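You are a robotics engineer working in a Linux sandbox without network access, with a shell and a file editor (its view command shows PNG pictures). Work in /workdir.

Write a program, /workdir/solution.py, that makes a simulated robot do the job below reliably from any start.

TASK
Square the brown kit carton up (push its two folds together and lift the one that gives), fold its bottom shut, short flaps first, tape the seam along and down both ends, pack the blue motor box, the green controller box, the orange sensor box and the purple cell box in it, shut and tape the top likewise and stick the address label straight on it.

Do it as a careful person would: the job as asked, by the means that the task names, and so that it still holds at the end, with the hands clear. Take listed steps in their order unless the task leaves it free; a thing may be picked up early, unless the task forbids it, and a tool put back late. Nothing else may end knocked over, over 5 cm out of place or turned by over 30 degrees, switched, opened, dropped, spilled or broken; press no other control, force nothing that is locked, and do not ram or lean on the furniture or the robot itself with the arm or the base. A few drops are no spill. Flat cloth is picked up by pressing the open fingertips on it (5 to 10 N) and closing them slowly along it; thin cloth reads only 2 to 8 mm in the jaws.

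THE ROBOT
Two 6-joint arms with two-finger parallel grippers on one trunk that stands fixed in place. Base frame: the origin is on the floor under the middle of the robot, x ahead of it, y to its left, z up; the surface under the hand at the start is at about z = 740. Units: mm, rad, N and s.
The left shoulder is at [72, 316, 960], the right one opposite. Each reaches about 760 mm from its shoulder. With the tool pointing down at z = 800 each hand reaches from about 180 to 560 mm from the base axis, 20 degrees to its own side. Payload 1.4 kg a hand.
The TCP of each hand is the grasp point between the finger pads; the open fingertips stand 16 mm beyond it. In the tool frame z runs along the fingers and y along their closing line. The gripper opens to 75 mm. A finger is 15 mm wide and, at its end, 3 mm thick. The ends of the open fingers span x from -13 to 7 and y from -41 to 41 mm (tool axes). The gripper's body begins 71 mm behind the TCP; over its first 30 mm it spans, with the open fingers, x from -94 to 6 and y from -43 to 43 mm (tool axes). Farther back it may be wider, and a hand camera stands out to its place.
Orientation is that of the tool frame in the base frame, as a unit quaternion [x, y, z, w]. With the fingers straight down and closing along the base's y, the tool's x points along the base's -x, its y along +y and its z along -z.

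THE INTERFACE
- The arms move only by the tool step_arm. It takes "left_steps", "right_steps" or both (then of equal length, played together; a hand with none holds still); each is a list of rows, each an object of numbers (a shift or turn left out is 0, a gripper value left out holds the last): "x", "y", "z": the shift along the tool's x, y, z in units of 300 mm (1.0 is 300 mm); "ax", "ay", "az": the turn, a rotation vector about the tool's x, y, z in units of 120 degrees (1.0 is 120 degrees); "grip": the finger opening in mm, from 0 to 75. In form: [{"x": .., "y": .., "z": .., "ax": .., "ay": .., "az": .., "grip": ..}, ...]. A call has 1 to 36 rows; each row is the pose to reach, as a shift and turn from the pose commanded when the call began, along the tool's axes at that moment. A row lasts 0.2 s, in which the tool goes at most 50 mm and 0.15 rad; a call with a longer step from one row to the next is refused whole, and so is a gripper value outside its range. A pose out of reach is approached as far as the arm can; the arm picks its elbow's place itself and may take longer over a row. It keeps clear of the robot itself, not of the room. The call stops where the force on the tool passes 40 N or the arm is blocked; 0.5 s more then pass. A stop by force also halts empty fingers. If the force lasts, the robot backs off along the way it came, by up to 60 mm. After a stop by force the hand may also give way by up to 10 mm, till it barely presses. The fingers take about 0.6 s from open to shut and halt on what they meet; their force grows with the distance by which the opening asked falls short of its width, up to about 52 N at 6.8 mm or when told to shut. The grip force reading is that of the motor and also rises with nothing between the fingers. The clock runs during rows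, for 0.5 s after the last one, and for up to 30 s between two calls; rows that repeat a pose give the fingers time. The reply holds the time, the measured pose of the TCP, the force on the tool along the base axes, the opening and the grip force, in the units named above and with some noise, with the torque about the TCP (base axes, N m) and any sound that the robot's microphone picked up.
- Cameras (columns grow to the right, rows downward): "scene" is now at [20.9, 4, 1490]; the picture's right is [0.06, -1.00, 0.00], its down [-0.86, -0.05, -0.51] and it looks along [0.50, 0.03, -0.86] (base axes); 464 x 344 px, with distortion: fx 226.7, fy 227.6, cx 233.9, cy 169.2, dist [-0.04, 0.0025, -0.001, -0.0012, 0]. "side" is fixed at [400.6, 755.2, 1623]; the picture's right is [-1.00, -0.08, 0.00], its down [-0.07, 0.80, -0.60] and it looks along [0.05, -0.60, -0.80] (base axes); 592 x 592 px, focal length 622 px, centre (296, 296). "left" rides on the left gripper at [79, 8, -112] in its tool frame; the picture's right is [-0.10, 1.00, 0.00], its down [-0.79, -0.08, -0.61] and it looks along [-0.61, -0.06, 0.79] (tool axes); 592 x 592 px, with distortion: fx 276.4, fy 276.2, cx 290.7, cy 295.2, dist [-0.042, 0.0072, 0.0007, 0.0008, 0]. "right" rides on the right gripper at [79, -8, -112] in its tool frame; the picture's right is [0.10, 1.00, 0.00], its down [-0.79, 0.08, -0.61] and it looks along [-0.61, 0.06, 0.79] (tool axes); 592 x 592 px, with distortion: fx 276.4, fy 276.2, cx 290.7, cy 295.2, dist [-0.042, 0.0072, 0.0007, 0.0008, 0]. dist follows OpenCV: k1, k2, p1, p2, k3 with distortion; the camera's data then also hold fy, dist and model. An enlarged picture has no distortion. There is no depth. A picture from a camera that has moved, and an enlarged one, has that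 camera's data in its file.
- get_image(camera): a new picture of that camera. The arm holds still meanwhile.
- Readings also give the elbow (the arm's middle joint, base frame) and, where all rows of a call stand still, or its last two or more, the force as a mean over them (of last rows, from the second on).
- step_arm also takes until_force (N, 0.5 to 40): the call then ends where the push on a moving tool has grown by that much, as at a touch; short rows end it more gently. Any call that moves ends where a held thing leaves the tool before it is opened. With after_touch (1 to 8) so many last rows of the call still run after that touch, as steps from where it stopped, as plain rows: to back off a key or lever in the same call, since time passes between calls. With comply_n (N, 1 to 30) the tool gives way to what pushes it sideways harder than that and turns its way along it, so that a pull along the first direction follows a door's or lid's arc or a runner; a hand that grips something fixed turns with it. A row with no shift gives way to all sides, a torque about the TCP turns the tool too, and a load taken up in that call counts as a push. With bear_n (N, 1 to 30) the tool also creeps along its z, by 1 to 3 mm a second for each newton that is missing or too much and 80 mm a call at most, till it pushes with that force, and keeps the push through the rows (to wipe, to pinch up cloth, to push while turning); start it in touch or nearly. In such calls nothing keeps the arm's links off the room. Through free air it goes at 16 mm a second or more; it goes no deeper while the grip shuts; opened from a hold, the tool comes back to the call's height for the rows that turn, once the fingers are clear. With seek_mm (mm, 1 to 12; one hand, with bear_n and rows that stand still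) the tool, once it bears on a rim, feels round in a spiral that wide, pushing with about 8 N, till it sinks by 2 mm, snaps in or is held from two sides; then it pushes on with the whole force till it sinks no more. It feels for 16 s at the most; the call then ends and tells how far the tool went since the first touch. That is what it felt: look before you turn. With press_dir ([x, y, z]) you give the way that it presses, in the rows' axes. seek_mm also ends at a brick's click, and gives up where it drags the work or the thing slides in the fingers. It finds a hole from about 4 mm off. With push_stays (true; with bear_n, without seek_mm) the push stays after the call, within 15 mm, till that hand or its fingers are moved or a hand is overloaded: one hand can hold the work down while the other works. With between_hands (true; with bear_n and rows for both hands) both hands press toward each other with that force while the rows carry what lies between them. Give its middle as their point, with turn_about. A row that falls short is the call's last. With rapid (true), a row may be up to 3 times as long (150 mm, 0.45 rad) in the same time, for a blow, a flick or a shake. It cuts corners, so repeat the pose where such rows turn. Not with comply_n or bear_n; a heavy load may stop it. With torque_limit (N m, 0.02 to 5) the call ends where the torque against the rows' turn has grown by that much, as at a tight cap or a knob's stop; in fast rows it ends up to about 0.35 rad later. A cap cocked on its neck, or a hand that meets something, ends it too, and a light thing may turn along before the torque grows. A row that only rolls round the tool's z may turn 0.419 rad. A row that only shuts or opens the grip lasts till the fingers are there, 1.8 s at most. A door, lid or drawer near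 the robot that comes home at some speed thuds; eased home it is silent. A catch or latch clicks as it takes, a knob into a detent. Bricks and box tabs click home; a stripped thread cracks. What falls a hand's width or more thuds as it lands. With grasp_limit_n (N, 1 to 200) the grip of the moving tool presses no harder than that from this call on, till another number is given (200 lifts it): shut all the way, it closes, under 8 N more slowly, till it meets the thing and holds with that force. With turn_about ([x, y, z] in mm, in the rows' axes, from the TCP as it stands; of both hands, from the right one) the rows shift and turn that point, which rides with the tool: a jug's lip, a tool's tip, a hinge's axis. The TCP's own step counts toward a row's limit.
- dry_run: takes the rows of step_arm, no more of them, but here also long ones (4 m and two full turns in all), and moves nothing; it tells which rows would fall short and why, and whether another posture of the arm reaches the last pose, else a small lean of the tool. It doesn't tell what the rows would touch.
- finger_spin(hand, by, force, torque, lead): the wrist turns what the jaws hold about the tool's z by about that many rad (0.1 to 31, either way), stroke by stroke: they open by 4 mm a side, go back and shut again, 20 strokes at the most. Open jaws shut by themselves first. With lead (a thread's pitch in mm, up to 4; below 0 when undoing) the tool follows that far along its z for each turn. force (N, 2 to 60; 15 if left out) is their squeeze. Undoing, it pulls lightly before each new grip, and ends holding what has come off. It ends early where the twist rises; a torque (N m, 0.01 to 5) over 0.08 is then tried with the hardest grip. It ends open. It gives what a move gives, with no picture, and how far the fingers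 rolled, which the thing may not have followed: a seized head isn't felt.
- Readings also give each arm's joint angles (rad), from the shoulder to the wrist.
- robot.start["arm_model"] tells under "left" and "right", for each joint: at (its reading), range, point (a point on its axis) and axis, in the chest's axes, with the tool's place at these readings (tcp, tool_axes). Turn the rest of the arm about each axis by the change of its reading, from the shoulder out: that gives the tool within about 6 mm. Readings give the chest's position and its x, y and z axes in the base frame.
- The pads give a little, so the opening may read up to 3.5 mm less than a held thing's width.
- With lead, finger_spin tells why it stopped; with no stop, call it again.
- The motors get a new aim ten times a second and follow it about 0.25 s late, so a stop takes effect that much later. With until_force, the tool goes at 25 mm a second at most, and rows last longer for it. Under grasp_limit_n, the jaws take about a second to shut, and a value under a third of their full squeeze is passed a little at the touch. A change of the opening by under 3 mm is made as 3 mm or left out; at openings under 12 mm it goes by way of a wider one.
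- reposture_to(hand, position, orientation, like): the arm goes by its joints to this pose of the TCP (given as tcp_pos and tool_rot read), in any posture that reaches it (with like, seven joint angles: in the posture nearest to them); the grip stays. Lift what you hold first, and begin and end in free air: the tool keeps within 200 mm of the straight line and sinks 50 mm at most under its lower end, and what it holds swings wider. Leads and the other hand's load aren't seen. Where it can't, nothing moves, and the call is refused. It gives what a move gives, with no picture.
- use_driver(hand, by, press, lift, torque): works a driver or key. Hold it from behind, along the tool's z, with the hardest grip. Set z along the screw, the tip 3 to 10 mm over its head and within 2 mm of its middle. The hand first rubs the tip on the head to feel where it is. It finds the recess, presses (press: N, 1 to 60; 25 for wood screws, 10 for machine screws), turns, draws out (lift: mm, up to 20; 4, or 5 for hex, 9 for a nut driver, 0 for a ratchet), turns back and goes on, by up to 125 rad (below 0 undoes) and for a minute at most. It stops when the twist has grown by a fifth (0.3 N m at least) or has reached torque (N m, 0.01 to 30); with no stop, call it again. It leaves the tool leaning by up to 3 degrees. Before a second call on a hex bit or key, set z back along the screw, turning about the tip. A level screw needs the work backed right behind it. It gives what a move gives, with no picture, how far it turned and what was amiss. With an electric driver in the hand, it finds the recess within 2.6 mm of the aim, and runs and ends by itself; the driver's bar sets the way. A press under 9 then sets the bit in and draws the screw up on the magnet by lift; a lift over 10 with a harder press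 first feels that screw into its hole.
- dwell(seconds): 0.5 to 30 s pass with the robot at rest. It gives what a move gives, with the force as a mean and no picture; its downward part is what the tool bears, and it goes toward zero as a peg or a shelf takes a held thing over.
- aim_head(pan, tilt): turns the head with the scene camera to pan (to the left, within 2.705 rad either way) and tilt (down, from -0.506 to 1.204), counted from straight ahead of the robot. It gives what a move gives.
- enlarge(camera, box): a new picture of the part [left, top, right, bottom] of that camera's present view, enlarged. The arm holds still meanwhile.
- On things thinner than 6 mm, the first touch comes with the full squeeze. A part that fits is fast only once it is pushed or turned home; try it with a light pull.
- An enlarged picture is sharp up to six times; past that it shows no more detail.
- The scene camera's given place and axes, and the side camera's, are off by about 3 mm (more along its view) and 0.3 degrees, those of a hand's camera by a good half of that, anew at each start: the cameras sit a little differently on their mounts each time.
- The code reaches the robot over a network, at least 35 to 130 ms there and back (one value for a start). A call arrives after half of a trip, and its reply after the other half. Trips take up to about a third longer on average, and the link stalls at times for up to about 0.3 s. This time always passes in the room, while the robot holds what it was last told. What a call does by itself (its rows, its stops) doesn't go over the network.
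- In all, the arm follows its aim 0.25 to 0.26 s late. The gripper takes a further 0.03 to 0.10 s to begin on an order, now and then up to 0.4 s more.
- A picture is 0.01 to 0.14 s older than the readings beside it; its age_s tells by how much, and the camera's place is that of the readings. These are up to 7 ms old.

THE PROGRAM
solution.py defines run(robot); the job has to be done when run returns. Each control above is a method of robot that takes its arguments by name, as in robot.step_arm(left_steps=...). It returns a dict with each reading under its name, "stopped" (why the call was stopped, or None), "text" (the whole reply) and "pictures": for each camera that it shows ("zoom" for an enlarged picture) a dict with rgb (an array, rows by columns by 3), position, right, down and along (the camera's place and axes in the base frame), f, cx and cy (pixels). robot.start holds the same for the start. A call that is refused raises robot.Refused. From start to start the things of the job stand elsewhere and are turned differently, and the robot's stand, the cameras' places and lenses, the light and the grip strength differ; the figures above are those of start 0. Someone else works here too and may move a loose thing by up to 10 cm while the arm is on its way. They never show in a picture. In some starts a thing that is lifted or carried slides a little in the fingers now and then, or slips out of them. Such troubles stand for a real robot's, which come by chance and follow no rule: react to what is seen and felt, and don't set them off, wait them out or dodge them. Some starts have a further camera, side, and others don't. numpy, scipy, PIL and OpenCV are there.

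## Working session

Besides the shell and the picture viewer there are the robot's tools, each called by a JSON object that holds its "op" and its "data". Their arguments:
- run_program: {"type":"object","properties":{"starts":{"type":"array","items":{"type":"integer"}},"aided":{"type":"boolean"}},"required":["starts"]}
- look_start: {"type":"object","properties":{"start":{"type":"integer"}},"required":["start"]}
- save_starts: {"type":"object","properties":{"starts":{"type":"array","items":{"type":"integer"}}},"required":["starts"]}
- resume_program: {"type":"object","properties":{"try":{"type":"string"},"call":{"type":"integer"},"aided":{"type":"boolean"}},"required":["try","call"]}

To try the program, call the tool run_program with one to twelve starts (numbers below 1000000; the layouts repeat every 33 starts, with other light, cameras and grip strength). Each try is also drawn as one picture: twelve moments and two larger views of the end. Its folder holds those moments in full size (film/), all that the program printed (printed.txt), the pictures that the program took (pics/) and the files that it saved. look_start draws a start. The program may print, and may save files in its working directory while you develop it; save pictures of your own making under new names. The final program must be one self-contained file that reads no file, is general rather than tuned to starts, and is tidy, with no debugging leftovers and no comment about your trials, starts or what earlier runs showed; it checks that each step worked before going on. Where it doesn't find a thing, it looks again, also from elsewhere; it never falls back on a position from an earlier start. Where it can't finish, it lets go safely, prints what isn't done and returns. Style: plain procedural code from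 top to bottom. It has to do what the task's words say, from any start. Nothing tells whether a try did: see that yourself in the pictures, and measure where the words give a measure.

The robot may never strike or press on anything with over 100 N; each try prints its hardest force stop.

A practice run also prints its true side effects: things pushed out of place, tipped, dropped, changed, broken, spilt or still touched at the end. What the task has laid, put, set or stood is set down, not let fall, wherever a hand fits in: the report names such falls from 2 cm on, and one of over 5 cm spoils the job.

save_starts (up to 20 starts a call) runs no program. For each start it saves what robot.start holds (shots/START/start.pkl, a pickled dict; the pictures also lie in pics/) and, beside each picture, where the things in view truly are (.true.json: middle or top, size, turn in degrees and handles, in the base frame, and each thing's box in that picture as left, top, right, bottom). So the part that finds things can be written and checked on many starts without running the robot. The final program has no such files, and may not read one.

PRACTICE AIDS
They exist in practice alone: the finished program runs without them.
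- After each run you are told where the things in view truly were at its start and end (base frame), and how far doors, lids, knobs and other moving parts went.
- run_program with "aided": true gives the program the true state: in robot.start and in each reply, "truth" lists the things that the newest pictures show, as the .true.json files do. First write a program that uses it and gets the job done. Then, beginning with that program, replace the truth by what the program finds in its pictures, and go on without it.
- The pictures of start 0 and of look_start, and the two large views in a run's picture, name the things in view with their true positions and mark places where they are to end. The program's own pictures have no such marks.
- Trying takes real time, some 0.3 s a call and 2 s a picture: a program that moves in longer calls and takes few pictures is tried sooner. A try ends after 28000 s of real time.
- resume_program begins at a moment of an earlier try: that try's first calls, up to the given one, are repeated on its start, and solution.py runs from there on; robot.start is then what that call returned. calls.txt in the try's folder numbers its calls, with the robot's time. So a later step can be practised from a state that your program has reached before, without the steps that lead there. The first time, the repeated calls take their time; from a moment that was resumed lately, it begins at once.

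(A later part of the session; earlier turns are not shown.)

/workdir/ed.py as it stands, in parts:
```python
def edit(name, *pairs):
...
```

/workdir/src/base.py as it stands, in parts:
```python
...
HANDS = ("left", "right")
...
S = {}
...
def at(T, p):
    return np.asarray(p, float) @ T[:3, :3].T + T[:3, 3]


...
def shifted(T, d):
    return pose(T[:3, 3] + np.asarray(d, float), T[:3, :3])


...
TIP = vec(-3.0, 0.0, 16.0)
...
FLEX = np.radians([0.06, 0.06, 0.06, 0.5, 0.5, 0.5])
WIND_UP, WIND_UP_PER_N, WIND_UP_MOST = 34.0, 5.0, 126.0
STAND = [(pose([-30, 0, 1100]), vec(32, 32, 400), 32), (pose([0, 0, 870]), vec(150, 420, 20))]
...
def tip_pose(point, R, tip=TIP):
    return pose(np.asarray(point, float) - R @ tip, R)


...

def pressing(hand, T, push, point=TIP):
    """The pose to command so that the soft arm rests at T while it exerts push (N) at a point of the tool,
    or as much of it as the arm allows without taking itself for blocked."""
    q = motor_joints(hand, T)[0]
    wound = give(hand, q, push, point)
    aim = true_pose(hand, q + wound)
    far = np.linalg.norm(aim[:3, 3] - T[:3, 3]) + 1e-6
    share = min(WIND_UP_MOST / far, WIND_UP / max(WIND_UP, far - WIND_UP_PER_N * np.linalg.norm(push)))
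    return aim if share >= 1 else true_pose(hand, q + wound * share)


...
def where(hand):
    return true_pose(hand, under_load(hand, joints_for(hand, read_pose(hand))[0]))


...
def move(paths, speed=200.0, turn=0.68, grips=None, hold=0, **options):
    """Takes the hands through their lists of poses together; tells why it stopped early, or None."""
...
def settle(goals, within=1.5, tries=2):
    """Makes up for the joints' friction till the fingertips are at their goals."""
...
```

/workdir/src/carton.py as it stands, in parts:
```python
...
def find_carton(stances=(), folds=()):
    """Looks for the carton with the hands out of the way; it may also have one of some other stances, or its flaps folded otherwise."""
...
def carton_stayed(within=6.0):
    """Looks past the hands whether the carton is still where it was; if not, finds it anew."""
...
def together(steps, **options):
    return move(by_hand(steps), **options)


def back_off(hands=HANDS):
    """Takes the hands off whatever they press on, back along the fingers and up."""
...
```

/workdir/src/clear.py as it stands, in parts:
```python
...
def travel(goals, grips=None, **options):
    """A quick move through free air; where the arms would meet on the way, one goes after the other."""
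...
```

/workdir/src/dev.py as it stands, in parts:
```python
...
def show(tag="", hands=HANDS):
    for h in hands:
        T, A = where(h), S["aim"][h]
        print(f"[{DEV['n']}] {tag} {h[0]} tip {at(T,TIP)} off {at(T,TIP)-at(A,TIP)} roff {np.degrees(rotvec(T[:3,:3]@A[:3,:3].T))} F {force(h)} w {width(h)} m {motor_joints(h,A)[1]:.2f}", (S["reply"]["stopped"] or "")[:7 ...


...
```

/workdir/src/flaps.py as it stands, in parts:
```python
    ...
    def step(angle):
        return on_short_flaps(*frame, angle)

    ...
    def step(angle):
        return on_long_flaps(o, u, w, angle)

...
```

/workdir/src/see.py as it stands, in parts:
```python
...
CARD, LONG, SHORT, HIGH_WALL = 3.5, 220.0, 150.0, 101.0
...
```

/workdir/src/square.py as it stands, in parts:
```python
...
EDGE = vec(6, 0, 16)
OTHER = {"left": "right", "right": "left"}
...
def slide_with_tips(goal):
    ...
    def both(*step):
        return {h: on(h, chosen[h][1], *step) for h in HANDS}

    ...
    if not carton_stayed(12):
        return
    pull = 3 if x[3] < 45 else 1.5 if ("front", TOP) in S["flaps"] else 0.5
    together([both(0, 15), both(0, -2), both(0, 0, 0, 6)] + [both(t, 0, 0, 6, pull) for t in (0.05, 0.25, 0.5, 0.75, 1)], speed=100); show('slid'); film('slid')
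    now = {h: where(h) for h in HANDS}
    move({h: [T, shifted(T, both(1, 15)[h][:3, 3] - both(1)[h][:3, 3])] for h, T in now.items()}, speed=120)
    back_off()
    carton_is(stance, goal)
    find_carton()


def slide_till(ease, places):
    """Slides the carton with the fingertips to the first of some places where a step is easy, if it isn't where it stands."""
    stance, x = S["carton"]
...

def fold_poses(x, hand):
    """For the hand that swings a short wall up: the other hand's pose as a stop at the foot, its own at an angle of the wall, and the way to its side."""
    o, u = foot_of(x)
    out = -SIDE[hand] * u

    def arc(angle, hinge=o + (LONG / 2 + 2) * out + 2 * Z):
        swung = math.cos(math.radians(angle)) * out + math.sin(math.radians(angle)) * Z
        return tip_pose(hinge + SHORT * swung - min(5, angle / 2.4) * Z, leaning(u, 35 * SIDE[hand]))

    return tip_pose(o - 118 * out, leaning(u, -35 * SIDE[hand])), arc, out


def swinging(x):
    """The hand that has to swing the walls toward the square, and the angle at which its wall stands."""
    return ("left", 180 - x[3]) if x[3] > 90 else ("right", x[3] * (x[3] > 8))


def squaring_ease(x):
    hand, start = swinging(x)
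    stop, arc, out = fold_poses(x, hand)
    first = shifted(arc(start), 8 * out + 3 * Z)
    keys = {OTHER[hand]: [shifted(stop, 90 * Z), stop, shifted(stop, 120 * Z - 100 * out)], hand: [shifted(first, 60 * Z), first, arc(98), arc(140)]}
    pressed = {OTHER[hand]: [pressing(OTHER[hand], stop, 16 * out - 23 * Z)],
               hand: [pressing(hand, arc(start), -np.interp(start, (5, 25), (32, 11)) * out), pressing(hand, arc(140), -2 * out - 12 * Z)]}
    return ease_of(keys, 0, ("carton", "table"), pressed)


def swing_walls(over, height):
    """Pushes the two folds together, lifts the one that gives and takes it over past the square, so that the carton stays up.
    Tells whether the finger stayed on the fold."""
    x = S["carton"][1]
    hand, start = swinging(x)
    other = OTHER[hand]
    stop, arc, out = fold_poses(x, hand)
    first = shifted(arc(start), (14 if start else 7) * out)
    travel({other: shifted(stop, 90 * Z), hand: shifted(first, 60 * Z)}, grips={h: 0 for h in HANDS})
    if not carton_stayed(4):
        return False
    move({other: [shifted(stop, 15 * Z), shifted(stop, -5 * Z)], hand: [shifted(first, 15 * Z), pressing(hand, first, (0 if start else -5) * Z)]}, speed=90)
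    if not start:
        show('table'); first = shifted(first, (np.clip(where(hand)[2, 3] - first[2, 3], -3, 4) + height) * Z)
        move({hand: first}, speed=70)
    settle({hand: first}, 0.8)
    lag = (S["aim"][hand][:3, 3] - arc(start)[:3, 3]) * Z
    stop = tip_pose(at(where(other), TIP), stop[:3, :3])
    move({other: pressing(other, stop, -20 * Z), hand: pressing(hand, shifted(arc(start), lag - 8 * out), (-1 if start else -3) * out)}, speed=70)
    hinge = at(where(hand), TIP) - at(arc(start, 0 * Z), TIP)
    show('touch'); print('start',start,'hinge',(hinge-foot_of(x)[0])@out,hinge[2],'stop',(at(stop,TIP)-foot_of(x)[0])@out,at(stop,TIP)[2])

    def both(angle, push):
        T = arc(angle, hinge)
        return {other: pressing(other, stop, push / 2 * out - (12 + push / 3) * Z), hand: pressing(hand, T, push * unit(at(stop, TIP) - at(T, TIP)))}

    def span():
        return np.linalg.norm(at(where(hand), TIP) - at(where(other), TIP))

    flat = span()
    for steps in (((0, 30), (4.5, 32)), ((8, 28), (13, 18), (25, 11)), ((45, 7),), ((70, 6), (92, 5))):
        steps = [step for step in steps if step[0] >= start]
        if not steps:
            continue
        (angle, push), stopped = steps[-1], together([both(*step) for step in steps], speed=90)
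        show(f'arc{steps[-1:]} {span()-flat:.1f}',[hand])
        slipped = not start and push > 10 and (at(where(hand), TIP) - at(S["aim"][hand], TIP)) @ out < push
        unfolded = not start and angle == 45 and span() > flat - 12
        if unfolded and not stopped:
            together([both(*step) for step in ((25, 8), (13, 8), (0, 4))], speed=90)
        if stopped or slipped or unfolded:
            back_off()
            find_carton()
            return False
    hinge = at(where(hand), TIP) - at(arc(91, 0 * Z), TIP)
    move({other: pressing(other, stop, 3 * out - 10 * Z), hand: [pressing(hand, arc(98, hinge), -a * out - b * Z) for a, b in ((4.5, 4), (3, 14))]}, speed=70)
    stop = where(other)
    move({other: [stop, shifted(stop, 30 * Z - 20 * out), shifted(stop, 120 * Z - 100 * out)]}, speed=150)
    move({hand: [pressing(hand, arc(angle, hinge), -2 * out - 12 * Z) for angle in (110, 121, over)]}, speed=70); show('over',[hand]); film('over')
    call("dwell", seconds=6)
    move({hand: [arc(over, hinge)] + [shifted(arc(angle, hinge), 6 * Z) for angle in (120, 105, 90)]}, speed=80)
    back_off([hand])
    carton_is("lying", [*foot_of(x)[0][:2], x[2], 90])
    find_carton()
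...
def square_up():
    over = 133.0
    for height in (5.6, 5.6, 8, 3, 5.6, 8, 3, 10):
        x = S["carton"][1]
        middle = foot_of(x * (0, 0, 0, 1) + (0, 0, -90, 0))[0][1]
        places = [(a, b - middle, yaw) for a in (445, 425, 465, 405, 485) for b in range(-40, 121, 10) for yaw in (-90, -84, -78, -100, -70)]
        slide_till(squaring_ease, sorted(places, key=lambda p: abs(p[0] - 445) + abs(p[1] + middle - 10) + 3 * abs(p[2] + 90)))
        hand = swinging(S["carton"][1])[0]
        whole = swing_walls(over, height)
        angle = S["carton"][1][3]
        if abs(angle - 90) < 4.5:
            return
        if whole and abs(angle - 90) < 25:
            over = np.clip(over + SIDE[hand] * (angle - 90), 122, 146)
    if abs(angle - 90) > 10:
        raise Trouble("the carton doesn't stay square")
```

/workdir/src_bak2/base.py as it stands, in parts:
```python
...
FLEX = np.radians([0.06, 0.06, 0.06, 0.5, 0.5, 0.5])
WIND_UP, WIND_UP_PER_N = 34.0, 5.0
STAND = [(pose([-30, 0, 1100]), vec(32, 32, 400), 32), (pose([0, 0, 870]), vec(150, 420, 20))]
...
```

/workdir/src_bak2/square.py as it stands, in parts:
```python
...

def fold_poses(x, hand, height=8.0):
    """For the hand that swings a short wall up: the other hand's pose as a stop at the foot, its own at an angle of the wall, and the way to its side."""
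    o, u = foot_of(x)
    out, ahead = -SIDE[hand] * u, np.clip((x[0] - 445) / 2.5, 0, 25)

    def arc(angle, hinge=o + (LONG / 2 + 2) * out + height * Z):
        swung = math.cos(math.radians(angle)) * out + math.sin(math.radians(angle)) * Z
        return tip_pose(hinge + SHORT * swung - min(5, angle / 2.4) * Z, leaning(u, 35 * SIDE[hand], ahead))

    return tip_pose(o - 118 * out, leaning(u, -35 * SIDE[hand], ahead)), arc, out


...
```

```bash
cd /workdir; cat src/tape.py; cat src/flaps.py
```

```text
# ---------------------------------------------------------------- the tape gun

GUN_HOLD = pose([-196, 33.5, -4], tool_axes(vec(0.2, 0, -0.98), X))
GUN_BALLS = np.array([[0, 0, z, 14] for z in (-13, 13)] + [[x, 33.5, 0, 18] for x in (-235, -260, -285)] + [[-32, 14, 0, 28]]
                     + [[-107 + 28 * math.cos(a), 58.5 + 28 * math.sin(a), z, 27] for a in range(6) for z in (-5, 5)], float)
ROLLER, HANDLE = 12.0, 22.0


def gun_ease(ways, hold, but="easel"):
    """How much room the gun, and the hand that holds it so, have at some poses."""
    balls = np.vstack([np.column_stack([at(G, GUN_BALLS[:, :3]), GUN_BALLS[:, 3]]) for G in ways])
    but = ("gun", "table", but)
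    return min(distance(balls, blocks_but(but)), ease_of({"right": [G @ hold for G in ways]}, 40, but))


def carry_hold(ways):
    """A hold from above, the other way round than for taping, that the arm can keep through these poses of the gun."""
    holds = [pose([back, 33.5, -4], rot(Y, -lean) @ tool_axes(-Z, -X)) for back, lean in ((-202, 20), (-199, 30), (-208, 10))]
    return easiest(holds, lambda hold: gun_ease(ways, hold), 8)


def gun_way(A, B):
    """Poses of the gun on a low way from one place to another, round the feeder."""
    A, B = (G @ pose(ROLL) for G in (A, B))
    ways = []
    for t, turn, ahead in itertools.product((0.5, 0.2, 0.8), (0.5, 0.2, 0.8), (0, -30, -60)):
        middle = pose(blend(A, B, t)[:3, 3] + ahead * X, blend(A, B, turn)[:3, :3])
        ways.append([shifted(blend(P, Q, k), 24 * Z) @ pose(-ROLL) for P, Q in ((A, middle), (middle, B)) for k in (0, 0.33, 0.67, 1)])
    return easiest(ways, lambda way: carry_hold(way)[0], 8)


def gun_rest():
    """A place for the gun well out of the carton's way, and turned so that the hand can take it the way it tapes."""
    y, z = S["places"]["label"][1, 3], S["places"]["gun"][2, 3]
    places = [pose([S["edge"] + ahead, y + aside, z], rot(Z, yaw)) @ pose(-ROLL)
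              for aside in range(-40, 201, 30) for ahead in (60, 45, 80, 110) for yaw in (72, 60, 84, 48)]

    def ease(G):
        return min(gun_ease([G, shifted(G, 60 * Z)], GUN_HOLD), carry_hold([G])[0])

    roomy = list(itertools.islice((G for G in places if ease(G) > 10), 10)) or [easiest(places, ease)[1]]
    return easiest(roomy, lambda G: gun_way(S["places"]["gun"], G)[0], 6)[1]


def take_gun(hold):
    """Grips the gun's handle; gives the tool's pose in the gun's frame, or None if the gun has been moved or was missed."""
    travel({"right": shifted(S["places"]["gun"] @ hold, 60 * Z)}, grips={"right": 50}, hold=1)
    if look_closely("right", "gun") > 18:
        return None
    T = S["places"]["gun"] @ hold
    move({"right": [shifted(T, 35 * Z), T]}, speed=100)
    settle({"right": T}); show('at gun',['right'])
    if where("right")[2, 3] < T[2, 3] + 8:
        move({}, grips={"right": 0}, grasp_limit_n=200); show('gripped',['right'])
    if not has_gun():
        move({}, grips={"right": 50})
        move({"right": shifted(T, 60 * Z)})
        return None
    S.setdefault("home", S["places"]["gun"])
    hold = inv(S["places"]["gun"]) @ where("right")
    hold[1, 3] = GUN_HOLD[1, 3]
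    del S["things"]["gun"]
    holding("right", inv(hold), GUN_BALLS, 4.4, (-112, 42, -3))
    return hold


def has_gun():
    return abs(width("right") - HANDLE) < 4


def lay_gun(G, hold):
    """Lowers the gun onto the table and lets go of it."""
    if has_gun():
        move({"right": shifted(G @ hold, 1 * Z)}, speed=70)
        settle({"right": G @ hold}, 2.5, 1); show('laid',['right'])
    S["load"], S["held"] = {}, {}
    move({}, grips={"right": 50})
    move({"right": shifted(G @ hold, 60 * Z)})
    it_is("gun", G)


def bring_gun(place):
    """Carries the gun, just clear of the top, to the place that a function gives."""
    for _ in range(6):
        goal = place()
        score, way = gun_way(S["places"]["gun"], goal); print('gun to',table_numbers(goal),score)
        hold = take_gun(carry_hold(way)[1])
        if hold is None:
            continue
        move({"right": [G @ hold for G in way]}, speed=130)
        lay_gun(goal, hold)
        if look_closely("right", "gun") < 18:
            return
    raise Trouble("I can't move the tape gun")


def gun_home():
    """Where the gun was taken from, or as near to that as other things now allow."""
    shifts = sorted(itertools.product(range(-24, 25, 12), repeat=2), key=np.linalg.norm)
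    return easiest([shifted(S["home"], (a, b, 0)) for a, b in shifts], lambda G: carry_hold([G])[0], 8)[1]


def gun_in_hand(hold):
    """The gun's pose in the tool's frame as the hand's camera shows it, or None; it can slide only between the jaws' faces."""
    pic, jaws = picture("right"), where("right") @ pose(0 * Z, rot(X, 90))
    gun, red = inv(jaws) @ where("right") @ inv(hold), hued(pic, 1, 10, 0.1)
    red -= 0.3 * (1 - np.abs(red)) * np.clip(colours(pic)[2] / 60 - 1, 0, 1)
    T, core = match(pic, [jaws], [(at(gun, CORNERS * (64.5, 10, 15.5) + (-234.5, 33.5, 0)), red), (at(gun, disc(ROLL, 36.5, [27.5])), red)])
    print('in hand', table_numbers(inv(jaws) @ T), share_of(red, core))
    return inv(where("right")) @ T @ gun if share_of(red, core) > 0.3 else None


def hold_now(hold, first):
    """The hold on the gun, allowing for how far it has slid since it was first seen in the hand."""
    now = gun_in_hand(hold)
    if first is None or now is None or gap(first, now)[0] < 4:
        return hold
    return hold @ first @ inv(now)


# ---------------------------------------------------------------- taping

END = HALF[0] + ROLLER
LEGS = {"bottom up": -58.0, "upright": -49.0}


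def gun_on(o, u, w, along, up, lean):
    """The gun's pose with its roller so far toward the robot from the seam's middle and so high, and its handle leaning back."""
    x = -(rot(w, -lean) @ Z)
    return pose(o - along * u + (2 + up) * Z, np.column_stack([x, np.cross(-w, x), -w]))


def sealing_ease(stance, x):
    (o, u, w), down = mouth(stance, x), LEGS[stance]
    stops = ((-END - 28, -45, 3, 0), (-END, down, 3, 6), (-END, 20, 7, 0), (END + 14, 14, 47, 0), (END, down, 47, -6), (END + 40, -30, 38, 0))
    ways = [gun_on(o, u, w, *stop[:3]) for stop in stops]
    pressed = [pressing("right", G @ GUN_HOLD, -stop[3] * u + 4 * Z, inv(GUN_HOLD)[:3, 3]) for G, stop in zip(ways, stops)]
    return min(long_flaps_ease(stance, x), gun_ease(ways, GUN_HOLD, "carton"), 120 * reach_margin("right", pressed))


def tape_seam(hold, first):
    """Rolls tape up the far end, along the seam and down the near end, and cuts it, while the left fingers hold the carton down.
    Gives the hold on the gun, and whether the tape was heard to unroll at the far end."""
    (o, u, w), down = mouth(*S["carton"]), LEGS[S["carton"][0]]
    axes, trim, finger = np.column_stack([-u, -w, Z]), np.zeros(3), where("left")

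    def roll(stops, free=(), within=6.0, speed=70):
        """Goes by stops (along, up, lean, push along, push up), and makes up for what the roller lags on the free axes."""
        for _ in range(3):
            tools = [gun_on(o, u, w, *s[:3]) @ hold for s in stops]
            stopped = move({"right": [pressing("right", T, axes @ (trim + (s[3], 0, s[4])), inv(hold)[:3, 3]) for T, s in zip(tools, stops)],
                            "left": [pressing("left", finger, 0.5 * s[3] * u - 20 * Z, EDGE) for s in stops]}, speed=speed, turn=0.5)
            if not has_gun():
                raise Trouble("the tape gun has slipped out of the hand")
            stops = stops[-1:]
            if stopped:
                print('STOPPED',stopped)
                for hand in HANDS:
                    start_afresh(hand)
                continue
            G=where('right')@inv(hold); print(f"[{DEV['n']}] {np.array(stops[0])} at {(G[:3,3]-o-2*Z)@axes} lean {math.degrees(math.atan2(G[:3,0]@u,-G[2,0])):.0f} roll {math.degrees(math.asin(G[2,2])):.0f} trim {trim} F {force('right')@axes} L {(at(where('left'),EDGE)-o-2*Z)@axes} apart {between(*(arm_balls(h,where(h),width(h)) for h in HANDS)):.0f}",[l for l in S['reply']['text'].split('\n') if 'hear' in l])
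            if not free:
                break
            lag, need = shortfall("right", tools[-1], inv(hold)[:3, 3], axes[:, free].T)
            trim[list(free)] = np.clip(trim[list(free)] + 0.7 * need, -2.5, 2.5)
            if np.abs(lag).max() < within:
                break

    travel({"right": shifted(gun_on(o, u, w, -END - 30, -20, 3) @ hold, -60 * w)}, hold=2)
    hold = hold_now(hold, first)
    for press in (6, 8, 8):
        S["heard"] = ""
        roll([(-END - 28, -45, 3, 0, 0), (-END - 14, down, 3, 0, 0)], (1, 2), speed=120)
        roll([(-END, down, 3, 0, 0), (-END, down, 3, press, 0)])
        roll([(-END, -18, 3, press, 0.8)], (1, 2), 10)
        caught = "rip" in S["heard"]
        if caught:
            break
    roll([(-END, -8, 4, 2, 0.8), (-END + 3, 20, 7, 0.8, 0.8), (-END + 26, 20, 10, 0.8, 0)], (0, 1, 2), 9)
    trim[2] = 0
    roll([(-END + 26, ROLLER, 10, 0.8, -8)], (0, 1), 10)
    roll([(-30, ROLLER, 10, 0.8, -8)], (0, 1), 10); film('mid',o,400)
    finger = finger_across(o, u, w, -48, 0, along=10)
    move({"left": [where("left"), shifted(where("left"), 18 * Z), shifted(finger, 18 * Z), finger]}, speed=120)
    finger = where("left")
    roll([(-30, ROLLER, 10, 0.8, -8)])
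    roll([(50, ROLLER, 15, 0.8, -8), (END - 32, ROLLER, 30, 0.8, -7)], (0, 1), 10)
    roll([(END - 24, ROLLER, 35, 0.5, -2), (END - 14, ROLLER + 6, 40, 0.5, 0), (END + 14, ROLLER + 2, 47, 0.5, 0), (END + 14, -22, 47, 0, -0.5)], (0, 1, 2), 8)
    trim[0] = 0
    roll([(END, -22, 47, 0, 0), (END, -22, 47, -6, 0)])
    roll([(END, down, 47, -6, -0.8)], (1, 2), 10); film('down',o-END*u,400)
    S["heard"] = ""
    for lean in (41, 37, 33, 28):
        roll([(END, down, lean, -5, 0)])
        if "snap" in S["heard"]:
            break
    trim[:] = 0
    roll([(END + 4, down, 38, 0, 0), (END + 40, -30, 38, 0, 0), (END + 40, 45, 28, 0, 0)], speed=120); film('off',o,400)
    return hold, caught


def lift_gun():
    """Takes the gun up for taping; gives the hold on it and how it was first seen in the hand."""
    for _ in range(6):
        if gun_ease([S["places"]["gun"], shifted(S["places"]["gun"], 60 * Z)], GUN_HOLD) < -5:
            bring_gun(gun_rest)
        hold = take_gun(GUN_HOLD)
        if hold is None:
            continue
        first = gun_in_hand(hold)
        move({"right": shifted(S["places"]["gun"] @ hold, 70 * Z)}, speed=100)
        if has_gun():
            return hold, first
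        lay_gun(S["places"]["gun"], hold)
        look_closely("right", "gun")
    raise Trouble("I can't take the tape gun")


def seal(end):
    """Folds the long flaps and tapes them down. Tells whether they stay down with the tape over both ends."""
    stance = S["carton"][0]
    for _ in range(4):
        bring_carton(lambda x: sealing_ease(stance, x), (430, 415, 445, 400, 460), (-22, -28, -15))
        travel(pushing(on_long_flaps(*mouth(*S["carton"]), -28), 0, 40), grips={"left": 0, "right": 70})
        if carton_stayed():
            break
    if not fold_long_flaps(end):
        return False
    mark('long%d' % end)
    hold, caught = tape_seam(*lift_gun())
    rest = S["places"]["gun"]
    back_off(["left"])
    travel({"left": PARK["left"], "right": shifted(rest @ hold, 70 * Z)})
    lay_gun(rest, hold)
    find_carton(folds=[folded(LONG_FLAPS, end, 45)])
    return caught and S["flaps"]["front", end] == 90


def shut(end):
    """Folds an end shut, short flaps first, and tapes it. Short flaps that stand in the long ones' way are folded again for longer."""
    for seconds in (10, 16, 24, 30, 30):
        if S["flaps"].get(("front", end), 0) < 30:
            if not fold_short_flaps(end, seconds):
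                continue
            mark('short%d' % end)
        if seal(end):
            return
    raise Trouble("the flaps don't stay shut")


# ---------------------------------------------------------------- folding flaps

def on_flap(hinge, inward, angle, R, radius=None):
    """A fingertip on the outside of a flap that is folded in by an angle: the tool's pose, and the ways into and along the flap."""
    a = math.radians(angle)
    along, into = math.cos(a) * Z + math.sin(a) * inward, math.cos(a) * inward - math.sin(a) * Z
    radius = radius or np.interp(angle, (-45, 0, 35, 60, 90), (75, 57, 62, 60, 54))
    return tip_pose(hinge + radius * along - np.interp(angle, (110, 165), (4, 11)) * into, R), np.array([into, along])


def on_short_flaps(o, u, w, angle):
    return {h: on_flap(o - SIDE[h] * (LONG + CARD) / 2 * u - CARD * Z + 12 * w, SIDE[h] * u, angle,
                       from_side(h, u, np.interp(angle, (110, 165), (30, 11)), 12)) for h in HANDS}


def on_long_flaps(o, u, w, angle):
    R = {"left": rot(Z, 25) @ from_side("left", -w, 55, 0), "right": from_side("right", -w, 50, 0)}
    return {h: on_flap(o - 10 * u + SIDE[h] * (SHORT + CARD) / 2 * w, -SIDE[h] * w, angle, R[h]) for h in HANDS}


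def pushing(step, push=0.0, up=0.0):
    return {h: pressing(h, shifted(T, up * Z), push * ways[0]) for h, (T, ways) in step.items()}


def shortfall(hand, T, tip, ways):
    """How far a point of the tool lags behind its place along some ways, in mm and as the pushes in N that would make up for it."""
    lag = ways @ (at(T, tip) - at(where(hand), tip))
    softness = np.array([ways @ (at(pressing(hand, T, way, tip), tip) - at(T, tip)) for way in ways])
    return lag, np.linalg.solve(softness.T, lag)


def fold(step, angles, push):
    """Both hands fold their flaps in, equally hard and as hard as the creases turn out to need; gives that push, or None if they stick."""
    slip = dict.fromkeys(HANDS, 0.5)
    for angle in angles:
        share = min(1.0, angle / 15)
        for _ in range(4):
            if move({h: pressing(h, T, vec(share * push, share * slip[h]) @ ways) for h, (T, ways) in step(angle).items()}, speed=110):
                return None
            lags = {h: shortfall(h, T, TIP, ways) for h, (T, ways) in step(angle).items()}
            if DEV.get('film')==2: snap('s','side',vec(420,0,900),420)
            tell('%d %.1f '%(angle,push)+str({h[0]:(lags[h][0].round().tolist(),round(float(slip[h]),1)) for h in HANDS}))
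            if share < 1:
                break
            if push == 13 and sum(lag[0] for lag, _ in lags.values()) > 22:
                return None
            push = float(np.clip(push + 0.4 * sum(need[0] for _, need in lags.values()), 3, 13))
            slip = {h: np.clip(slip[h] + 0.6 * lags[h][1][1], -2, 3) for h in HANDS}
            if max(lag.max() for lag, _ in lags.values()) < (8 if angle < 80 else 12):
                break
    return push


def short_flaps_ease(stance, x):
    steps = [(on_short_flaps(*mouth(stance, x), angle), *how) for angle, *how in ((-35, 0, 50), (-35, 0, 0), (20, 7, 0), (86, 7, 0), (150, 6, 0), (60, 0, 70))]
    return ease_of(by_hand([pushing(step, 0, up) for step, _, up in steps]), 40, pressed=by_hand([pushing(*step) for step in steps]))


def fold_short_flaps(end, seconds):
    """Folds both short flaps well past level and holds them there, so that they spring back to level. Tells whether they went in."""
    stance = S["carton"][0]
    bring_carton(lambda x: short_flaps_ease(stance, x), (410, 390, 430, 370, 450), (-90, -80, -100, -110))
    frame = mouth(*S["carton"])

    def step(angle):
        return on_short_flaps(*frame, angle)

    travel(pushing(step(-35), 0, 50), grips={h: 40 for h in HANDS})
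    if not carton_stayed():
        return False
    together([pushing(step(-35)), pushing(step(-12))], speed=100)
    push = fold(step, (6, 20, 35, 50), 5.5)
    if push:
        move({}, grips={h: 0 for h in HANDS})
        push = fold(step, (68, 86, 105, 125), push)
    if push:
        together([pushing(step(angle), push) for angle in (138, 150)], speed=110); film('deep')
        call("dwell", seconds=seconds)
        together([pushing(step(138)), pushing(step(120)), pushing(step(95)), pushing(step(60), 0, 20), pushing(step(60), 0, 70)], speed=120)
        S["flaps"].update(folded(SHORT_FLAPS, end, 92))
    else:
        back_off()
    find_carton(folds=[] if push else [folded(SHORT_FLAPS, end, 45)]); film('short')
    return bool(push)


def finger_across(o, u, w, beyond, push, up=0.0, along=-45.0):
    """The left fingers lying nearly flat over the left long flap, their tips so far beyond the seam."""
    T = tip_pose(o + along * u - beyond * w + (2 + up) * Z, rot(Z, 25) @ from_side("left", -w, 70, 0), EDGE)
    return pressing("left", T, -push * Z, EDGE)


def long_flaps_ease(stance, x):
    frame = mouth(stance, x)
    steps = [(on_long_flaps(*frame, angle), *how) for angle, *how in ((-28, 0, 40), (-28, 0, 0), (18, 10, 0), (90, 10, 0))]
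    keys, pressed = by_hand([pushing(step, 0, up) for step, _, up in steps]), by_hand([pushing(*step) for step in steps])
    keys["left"].append(finger_across(*frame, -48, 0, 0, 10))
    pressed["left"] += [finger_across(*frame, 20, 20), finger_across(*frame, -48, 20, 0, 10)]
    return ease_of(keys, 70, pressed=pressed)


def fold_long_flaps(end):
    """Folds both long flaps down; the left fingers end across the seam and hold them there. Tells whether that worked."""
    o, u, w = mouth(*S["carton"])

    def step(angle):
        return on_long_flaps(o, u, w, angle)

    together([pushing(step(-28)), pushing(step(-10))], speed=100)
    push = fold(step, (6, 18, 30), 7.8)
    if push:
        S["flaps"].update(folded(LONG_FLAPS, end, 45))
        push = fold(step, (43, 58, 74, 90), push)
    aside = on_flap(o + 40 * u - (SHORT + CARD) / 2 * w, w, 90, step(90)["right"][0][:3, :3], 50)[0]
    held = (push and not move({"left": finger_across(o, u, w, -28, push + 4), "right": pressing("right", aside, -(push + 2) * Z)}, speed=80)
            and not move({"left": [finger_across(o, u, w, -14, push - 1, 9), finger_across(o, u, w, 20, 4, 16), finger_across(o, u, w, 20, min(20, 2 * push + 4))]}, speed=80))
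    tip = at(where("left"), EDGE) - o; show('both'); print('tip',tip@u,tip@w,tip[2])
    if not held or tip @ w > -7 or tip[2] > 12:
        back_off()
        find_carton(folds=[folded(LONG_FLAPS, end, angle) for angle in (0, 20, 45)])
        return False
    T = where("right")
    move({"right": [T, shifted(T, 25 * Z - 25 * w), shifted(T, 70 * Z - 110 * w)]}, speed=150)
    S["flaps"].update(folded(WALLS, end, 90))
    carton_is(*S["carton"])
    return True
```

```bash
cd /workdir; cat > e1.py <<'EOF'
from ed import edit
edit('base.py',
('WIND_UP, WIND_UP_PER_N, WIND_UP_MOST = 34.0, 5.0, 126.0','WIND_UP, WIND_UP_PER_N = 34.0, 5.0'),
('def pressing(hand, T, push, point=TIP):','def pressing(hand, T, push, point=TIP, most=175.0):'),
('share = min(WIND_UP_MOST / far,','share = min(most / far,'))
edit('flaps.py',
('return pressing("left", T, -push * Z, EDGE)','return pressing("left", T, -push * Z, EDGE, 126)'))
edit('tape.py',
('pressing("left", finger, 0.5 * s[3] * u - 20 * Z, EDGE) for','pressing("left", finger, 0.5 * s[3] * u - 20 * Z, EDGE, 126) for'))
edit('square.py',
('def fold_poses(x, hand):','def fold_poses(x, hand, height=8.0):'),
('hinge=o + (LONG / 2 + 2) * out + 2 * Z):','hinge=o + (LONG / 2 + 2) * out + height * Z):'),
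('''    stop, arc, out = fold_poses(x, hand)
    first = shifted(arc(start), 8 * out + 3 * Z)''','''    stop, arc, out = fold_poses(x, hand, 2 if start else 8)
    first = shifted(arc(start), 8 * out)'''),
(('def swing_walls','    stop = tip_pose(at(where(other), TIP)'),'''def swing_walls(over, height):
    """Pushes the two folds together, lifts the one that gives and takes it over past the square, so that the carton stays up.
    Tells how that went."""
    x = S["carton"][1]
    hand, start = swinging(x)
    other = OTHER[hand]
    stop, arc, out = fold_poses(x, hand, 2 if start else height)
    first = shifted(arc(start), (14 if start else 6) * out)
    travel({other: shifted(stop, 90 * Z), hand: shifted(first, 60 * Z)}, grips={h: 0 for h in HANDS})
    if not carton_stayed(4):
        return "moved"
    move({other: [shifted(stop, 15 * Z), shifted(stop, -5 * Z)], hand: [shifted(first, 15 * Z), first]}, speed=90)
    settle({hand: first}, 0.8)
    lag = (S["aim"][hand][:3, 3] - first[:3, 3]) * Z
'''),
(('    flat = span()','    hinge = at(where(hand), TIP) - at(arc(91'),'''    flat = span()
    for steps in (((0, 30), (4.5, 32)), ((8, 31), (13, 28), (20, 22), (25, 17)), ((45, 10),), ((45, 22),), ((70, 7), (92, 5))):
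        steps = [step for step in steps if step[0] >= start]
        if not steps or (steps == [(45, 22)] and (start or span() < flat - 12)):
            continue
        stopped = together([both(*step) for step in steps], speed=90)
        angle, push = steps[-1]
        show(f'arc{steps[-1:]} {span()-flat:.1f}',[hand])
        slipped = not start and angle < 10 and span() < flat - 40
        stiff = steps == [(45, 22)] and span() > flat - 12
        if stiff and not stopped:
            together([both(*step) for step in ((25, 8), (13, 8), (0, 4))], speed=90)
        if stopped or slipped or stiff:
            back_off()
            find_carton()
            return "slipped" if slipped else "stiff"
'''),
('''    find_carton()
    return True


def square_up''','''    find_carton()
    return "swung"


def square_up'''),
('''    over = 133.0
    for height in (5.6, 5.6, 8, 3, 5.6, 8, 3, 10):''','''    over, height = 133.0, 8.5
    for _ in range(9):'''),
('''        whole = swing_walls(over, height)
''','''        outcome = swing_walls(over, height)
'''),
('''        if whole and abs(angle - 90) < 25:
''','''        height += {"slipped": -2.5, "stiff": 2.0}.get(outcome, 0)
        if outcome == "swung" and abs(angle - 90) < 25:
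'''))
EOF
python3 e1.py; cat exp/common.py | head -60; cat exp/full.py; ls exp; cat mk.py; cat src/carton.py
```

```text
def tipsnap(name,h,half=50,cy=262):
    from PIL import Image
    r=call('enlarge',camera=h,box=[290-half,cy-half,290+half,cy+half])
    Image.fromarray(np.asarray(r['pictures']['zoom']['rgb'],np.uint8)).save(f"s{DEV['n']:04d}_{name}{h[0]}.png")
def look_from(hand,eye,target,tiltdeg=25):
    best=None
    for roll in range(0,360,10):
        R=tool_axes(target-eye,rot(Z,roll)@X+0.3*Z*math.sin(math.radians(roll)))@rot(Y,tiltdeg); T=pose(eye-R@vec(79,0,-112),R)
        m=min(motor_joints(hand,T)[1],0.4); low=at(T,[[0,41,16],[0,-41,16],[-94,0,-90]])[:,2].min()
        sc=m+min(low-830,0)*0.01
        if best is None or sc>best[0]: best=(sc,T)
    return best
def savepic(name,p):
    from PIL import Image
    Image.fromarray(np.asarray(p['rgb'],np.uint8)).save(f"s{DEV['n']:04d}_{name}.png"); pickle.dump(p,open(f"p{DEV['n']:04d}_{name}.pkl",'wb'))
OFF=vec(4.5,4.5,0)
def gun_truth():
    g=truth('red tape gun'); return pose(vec(*g['centre'])+OFF,rot(Z,g['yaw']))@pose([141.5,-50.5,0])
def grasp(b,x=-200,flip=False):
    b=math.radians(b); return pose([x,33.5,-4],tool_axes(vec(math.sin(b),0,-math.cos(b)),X if flip else -X))
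def gun_at(p,s,psi):
    a=math.radians(psi); x=-(math.cos(a)*Z+math.sin(a)*s); z=np.cross(Z,s); return pose(p,np.column_stack([x,np.cross(z,x),z]))
def gunlines():
    def box(c,h):
        pts=CORNERS*h+c; return [pts[[i,j]] for i in range(8) for j in range(i) if np.abs(CORNERS[i]-CORNERS[j]).sum()==2]
    def cyl(c,r,h):
        a=np.linspace(0,2*np.pi,40); return [np.column_stack([c[0]+r*np.cos(a),c[1]+r*np.sin(a),np.full(40,z)]) for z in (-h,h)]
    return box(vec(-234.5,33.5,0),vec(64.5,10,16.5))+cyl((0,0),12,25)+cyl((-107,58.5),54.5,25)+[np.array([[-12,26,-25],[-12,26,25.]])]
def overlay(name,p,lines):
    im=cv2.resize(np.ascontiguousarray(p['rgb'],np.uint8),None,fx=1.5,fy=1.5,interpolation=cv2.INTER_CUBIC)
    for l in lines: cv2.polylines(im,[np.int32((project(p,p['C'],l)*1.5+0.25)*8)],False,(0,255,0),1,cv2.LINE_AA,3)
    cv2.imwrite(f"s{DEV['n']:04d}_{name}.png",im[...,::-1]); pickle.dump(p,open(f"p{DEV['n']:04d}_{name}.pkl",'wb'))
def gunpic(name,G,cam='scene',pts=None):
    p=picture(cam,at(G,CORNERS*(175,85,30)+(-143,50,0)) if pts is None else pts); overlay(name,p,[at(G,l) for l in gunlines()]); return p
def grip(h,g,hold=0,**o): return move({},grips={h:g},hold=hold,**o)
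def gun_now(): return where('right')@inv(S['g2'])
def gun_aim(G,F=0*Z): return pressing('right',G@S['g2'],F,inv(S['g2'])[:3,3])
def gshow(tag,o,s):
    G=gun_now(); A=S['aim']['right']@inv(S['g2']); B=np.column_stack([s,np.cross(Z,s),Z])
    psi=lambda G: math.degrees(math.atan2(-G[:3,0]@s,-G[2,0]))
    t=truth('red tape gun')
    print(f"[{DEV['n']}] {tag} roller {(G[:3,3]-o)@B} psi {psi(G):.1f} roll {math.degrees(math.asin(G[2,2])):.1f} aim-at {(A[:3,3]-G[:3,3])@B} F {force('right')@B} w {width('right')}",S['reply']['stopped'] or '',[l for l in S['reply']['text'].split('\n') if 'sound' in l or 'hear' in l])
def views(name,c,span=260,cams=('side','scene')):
    for cam in cams: snap(name+cam[:2],cam,c,span)
def run(robot):
    begin(robot); DEV['film']=True
    work()
c1.py
c2.py
common.py
common_old.py
e1.py
e2.py
e2b.py
e3.py
e4.py
e5.py
e6.py
e7.py
e8.py
e9.py
f1.py
fl1.py
fl2.py
full.py
g1.py
g2.py
g3.py
g4.py
h1.py
p1.py
q1.py
q2.py
q3.py
q4.py
r1.py
r2.py
r3.py
r4.py
r5.py
r6.py
t1.py
t2.py
t3.py
t4.py
t5.py
t6.py
turn_dbg.py
u1.py
u2.py
u3.py
u4.py
v1.py
w1.py
w2.py
w3.py
w4.py
w5.py
x1.py
x2.py
x3.py
x4.py
x5.py
y1.py
y2.py
z1.py
z2.py
#!/usr/bin/env python3
"""mk.py exp.py [try mark]: builds solution.py from src parts + an experiment; with a mark, embeds the saved state as BLOB."""
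import sys, glob, base64, zlib, pickle, os
parts = [p for p in open('/workdir/src/ORDER').read().split()]
txt = ''.join(open('/workdir/src/' + p).read() for p in parts)
txt += open('/workdir/src/dev.py').read() + '\n' + open('/workdir/exp/common.py').read()
if len(sys.argv) > 2:
    d = glob.glob(f'/workdir/runs/{sys.argv[2]}*')[0]
    f = glob.glob(d + f'/**/mark_{sys.argv[3]}.pkl', recursive=True)[0]
    raw = open(f, 'rb').read()
    print('resume', os.path.basename(d), 'call', pickle.loads(raw)[0])
    txt += f'\nBLOB = {base64.b64encode(zlib.compress(raw))!r}\n'
else:
    txt += '\nBLOB = None\n'
txt += '\n' + open(sys.argv[1]).read()
compile(txt, 'solution.py', 'exec')
open('/workdir/solution.py', 'w').write(txt)


# ---------------------------------------------------------------- finding the squared carton

STANCES = {"lying": rot(X, 0), "bottom up": rot(X, -90), "bottom away": rot(X, 180), "upright": rot(X, 90), "on end": rot(Y, -90) @ rot(X, -90)}
SHORT_FLAPS, LONG_FLAPS = ("left", "right"), ("front", "back")
BOTTOM, TOP = -1, 1
HALF = vec(LONG / 2 + CARD, SHORT / 2 + CARD)


def carton_pose(stance, x):
    """The pose of the carton's middle from its x, y, turn and the angle between its walls."""
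    lying = CARD + SHORT / 2 * math.sin(math.radians(x[3]))
    height = {"bottom up": HIGH_WALL / 2 + 77, "upright": (HIGH_WALL + CARD) / 2, "on end": HALF[0]}.get(stance, lying)
    return pose([x[0], x[1], TABLE + height], rot(Z, x[2]) @ STANCES[stance])


def mouth(stance, x):
    """The middle of the carton's upper opening, the way along its seam (to the right or ahead) and the way across it."""
    return carton_pose(stance, x)[:3, 3] + HIGH_WALL / 2 * Z, *heading(x[2])


def heading(yaw):
    u = rot(Z, yaw) @ X
    return u, np.cross(Z, u)


def tube(stance, x, flaps=None):
    a = math.radians(x[3])
    foot = pose([-SHORT / 2 * math.cos(a), 0, -CARD - SHORT / 2 * math.sin(a)])
    return panels(carton_pose(stance, x) @ foot, x[3], S["flaps"] if flaps is None else flaps)


def carton_is(stance, x):
    S["carton"] = stance, np.array(x, float)
    S["things"]["carton"] = list(tube(stance, x).values())


def carton_room(stance, x, flaps=None):
    """How near the carton would be to the other things, and to slipping off the table."""
    spots = np.array([[a, b, 0] for a in np.linspace(-1, 1, 5) for b in (-1, 1)])
    points = np.vstack([at(T, spots * half) for T, half in tube(stance, x, flaps).values()])
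    free = distance(np.pad(points, ((0, 0), (0, 1))), blocks_but(("table", "carton")))
    return min(free, x[0] - S["edge"] - 45 - 45 * abs(math.sin(math.radians(x[2]))))


def silhouette(pic, blocks, scale):
    mask = np.zeros([n // scale for n in pic["rgb"].shape[:2]], np.uint8)
    for px in project(pic, pic["C"], np.array([at(T, CORNERS * half) for T, half in blocks]).reshape(-1, 8, 3)):
        cv2.fillConvexPoly(mask, cv2.convexHull(np.int32(((px + 0.5) / scale - 0.5) * 8)), 1, shift=3)
    return mask > 0


def climb(score, x, steps, rounds=4):
    """Climbs to the best score near x with ever finer steps."""
    x, best = np.array(x, float), score(x)
    for size in 0.5 ** np.arange(rounds):
        for _ in range(12):
            before = best
            for d in np.diag(steps)[np.flatnonzero(steps)] * size:
                for trial in (x + d, x - d):
                    value = score(trial)
                    if value > best:
                        x, best = trial, value
                        break
            if best == before:
                break
    return x, best


def match_carton(pic, stance, flaps, x, widely):
    """The carton's numbers that fit a picture's brown best, and the share of its outline that is seen there."""
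    h, w = pic["rgb"].shape[:2]
    floor = pose([S["edge"] - 145, 0, TABLE]), vec(150, 700, 0)
    wood = silhouette(pic, [floor] + [(T, half + (15, 15, 0)) for T, half in S["things"]["board"] + S["things"]["easel"]], 1)
    brown = np.clip((brownness(pic) - 0.05) / 0.015, -1, np.where(wood, 0.15, 1)) * ~pic["hidden"]
    brown = cv2.resize(brown, (w // 2, h // 2), interpolation=cv2.INTER_AREA)

    def blocks(x):
        return list(tube(stance, x, flaps).values())

    def score(x):
        return brown[silhouette(pic, blocks(x), 2)].sum() if 1 < x[3] < 136 else -1e9

    starts = [np.array(x, float)]
    if widely:
        starts += [x + vec(a, b, c, 0) for a in (-70, 70) for b in (-70, 70) for c in (-40, 0, 40)]
    x = max((climb(score, s, (16, 16, 8, 0 if flaps else 12), 3) for s in starts), key=lambda c: c[1])[0]
    x, [(good, count)] = fit([pic], lambda x: ([pic["C"]], blocks(x)), x, (10, 10, 5, 1 if flaps else 8), (8, 5, 3, 3), near=2.3)
    return x, good / max(1, count)


def carton_picture(span):
    pic = picture("scene", vec(*S["carton"][1][:2], TABLE + 110) + CORNERS * (span - 40, span, 110))
    note("carton", (pic, *S["carton"], dict(S["flaps"])))
    return pic


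def find_carton(stances=(), folds=()):
    """Looks for the carton with the hands out of the way; it may also have one of some other stances, or its flaps folded otherwise."""
    travel(PARK)
    stance, x = S["carton"]
    shapes = [(stance, S["flaps"])] + [(other, S["flaps"]) for other in stances] + [(stance, {**S["flaps"], **fold}) for fold in folds]
    for tilt, span in ((None, 230), (0.95, 400), (1.15, 400)):
        if tilt:
            call("aim_head", pan=0.0, tilt=tilt)
            picture("scene")
        pic = carton_picture(span)
        found = [(*match_carton(pic, *shapes[0], x, span > 230), *shapes[0])]
        if found[0][1] < 0.75:
            found += [(*match_carton(pic, *shape, x, True), *shape) for shape in shapes]
        seen, share, standing, flaps = max(found, key=lambda f: f[1] - 0.002 * abs(f[0][2] - x[2]))
        report(standing, seen, share)
        if share > 0.6:
            S["flaps"] = flaps
            return carton_is(standing, seen)
    raise Trouble("I can't find the carton")


def folded(walls, end, angle):
    return {(wall, end): angle for wall in walls}


def carton_stayed(within=6.0):
    """Looks past the hands whether the carton is still where it was; if not, finds it anew."""
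    stance, x = S["carton"]
    pic = carton_picture(230)
    seen, [(good, count)] = fit([pic], lambda x: ([pic["C"]], list(tube(stance, x).values())), x, (6, 6, 3, 0.5), (10, 6, 3, 3), near=2.3)
    print(f"[{DEV['n']}] stayed {seen-x} {good}/{count}")
    if good >= 0.6 * count and np.abs((seen - x) * (1, 1, 2, 0)).max() < within:
        return True
    find_carton()
    return False


def easiest(choices, ease, enough=10.0):
    """The first of some choices that is easy enough, or else the easiest."""
    best = -math.inf, None
    for choice in choices:
        best = max(best, (ease(choice), choice), key=lambda b: b[0])
        if best[0] >= enough:
            break
    return best


def ease_of(keys, opening, but=("carton",), pressed=None):
    """How much room the hands' poses leave, in mm, to the other things and, also as commanded when pressing, to the ends of their reach."""
    reach = 120 * min(reach_margin(h, poses + (pressed or {}).get(h, [])) for h, poses in keys.items())
    if reach < 3:
        return reach - 50
    return min(reach, *(room(h, poses, opening, but) for h, poses in keys.items()))


def by_hand(steps):
    return {h: [step[h] for step in steps] for h in steps[0]}


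def together(steps, **options):
    return move(by_hand(steps), **options)


def back_off(hands=HANDS):
    """Takes the hands off whatever they press on, back along the fingers and up."""
    now = {h: where(h) for h in hands}
    move(now, speed=120)
    for h, T in now.items():
        away = [shifted(T, d) for d in (45 * Z - 35 * T[:3, 2], 25 * Z - 25 * T[:3, 2], 30 * Z, -30 * T[:3, 2], 0 * Z)]
        now[h] = easiest(away, lambda T: reach_margin(h, [T]), 0.02)[1]
    move(now, speed=120)
```

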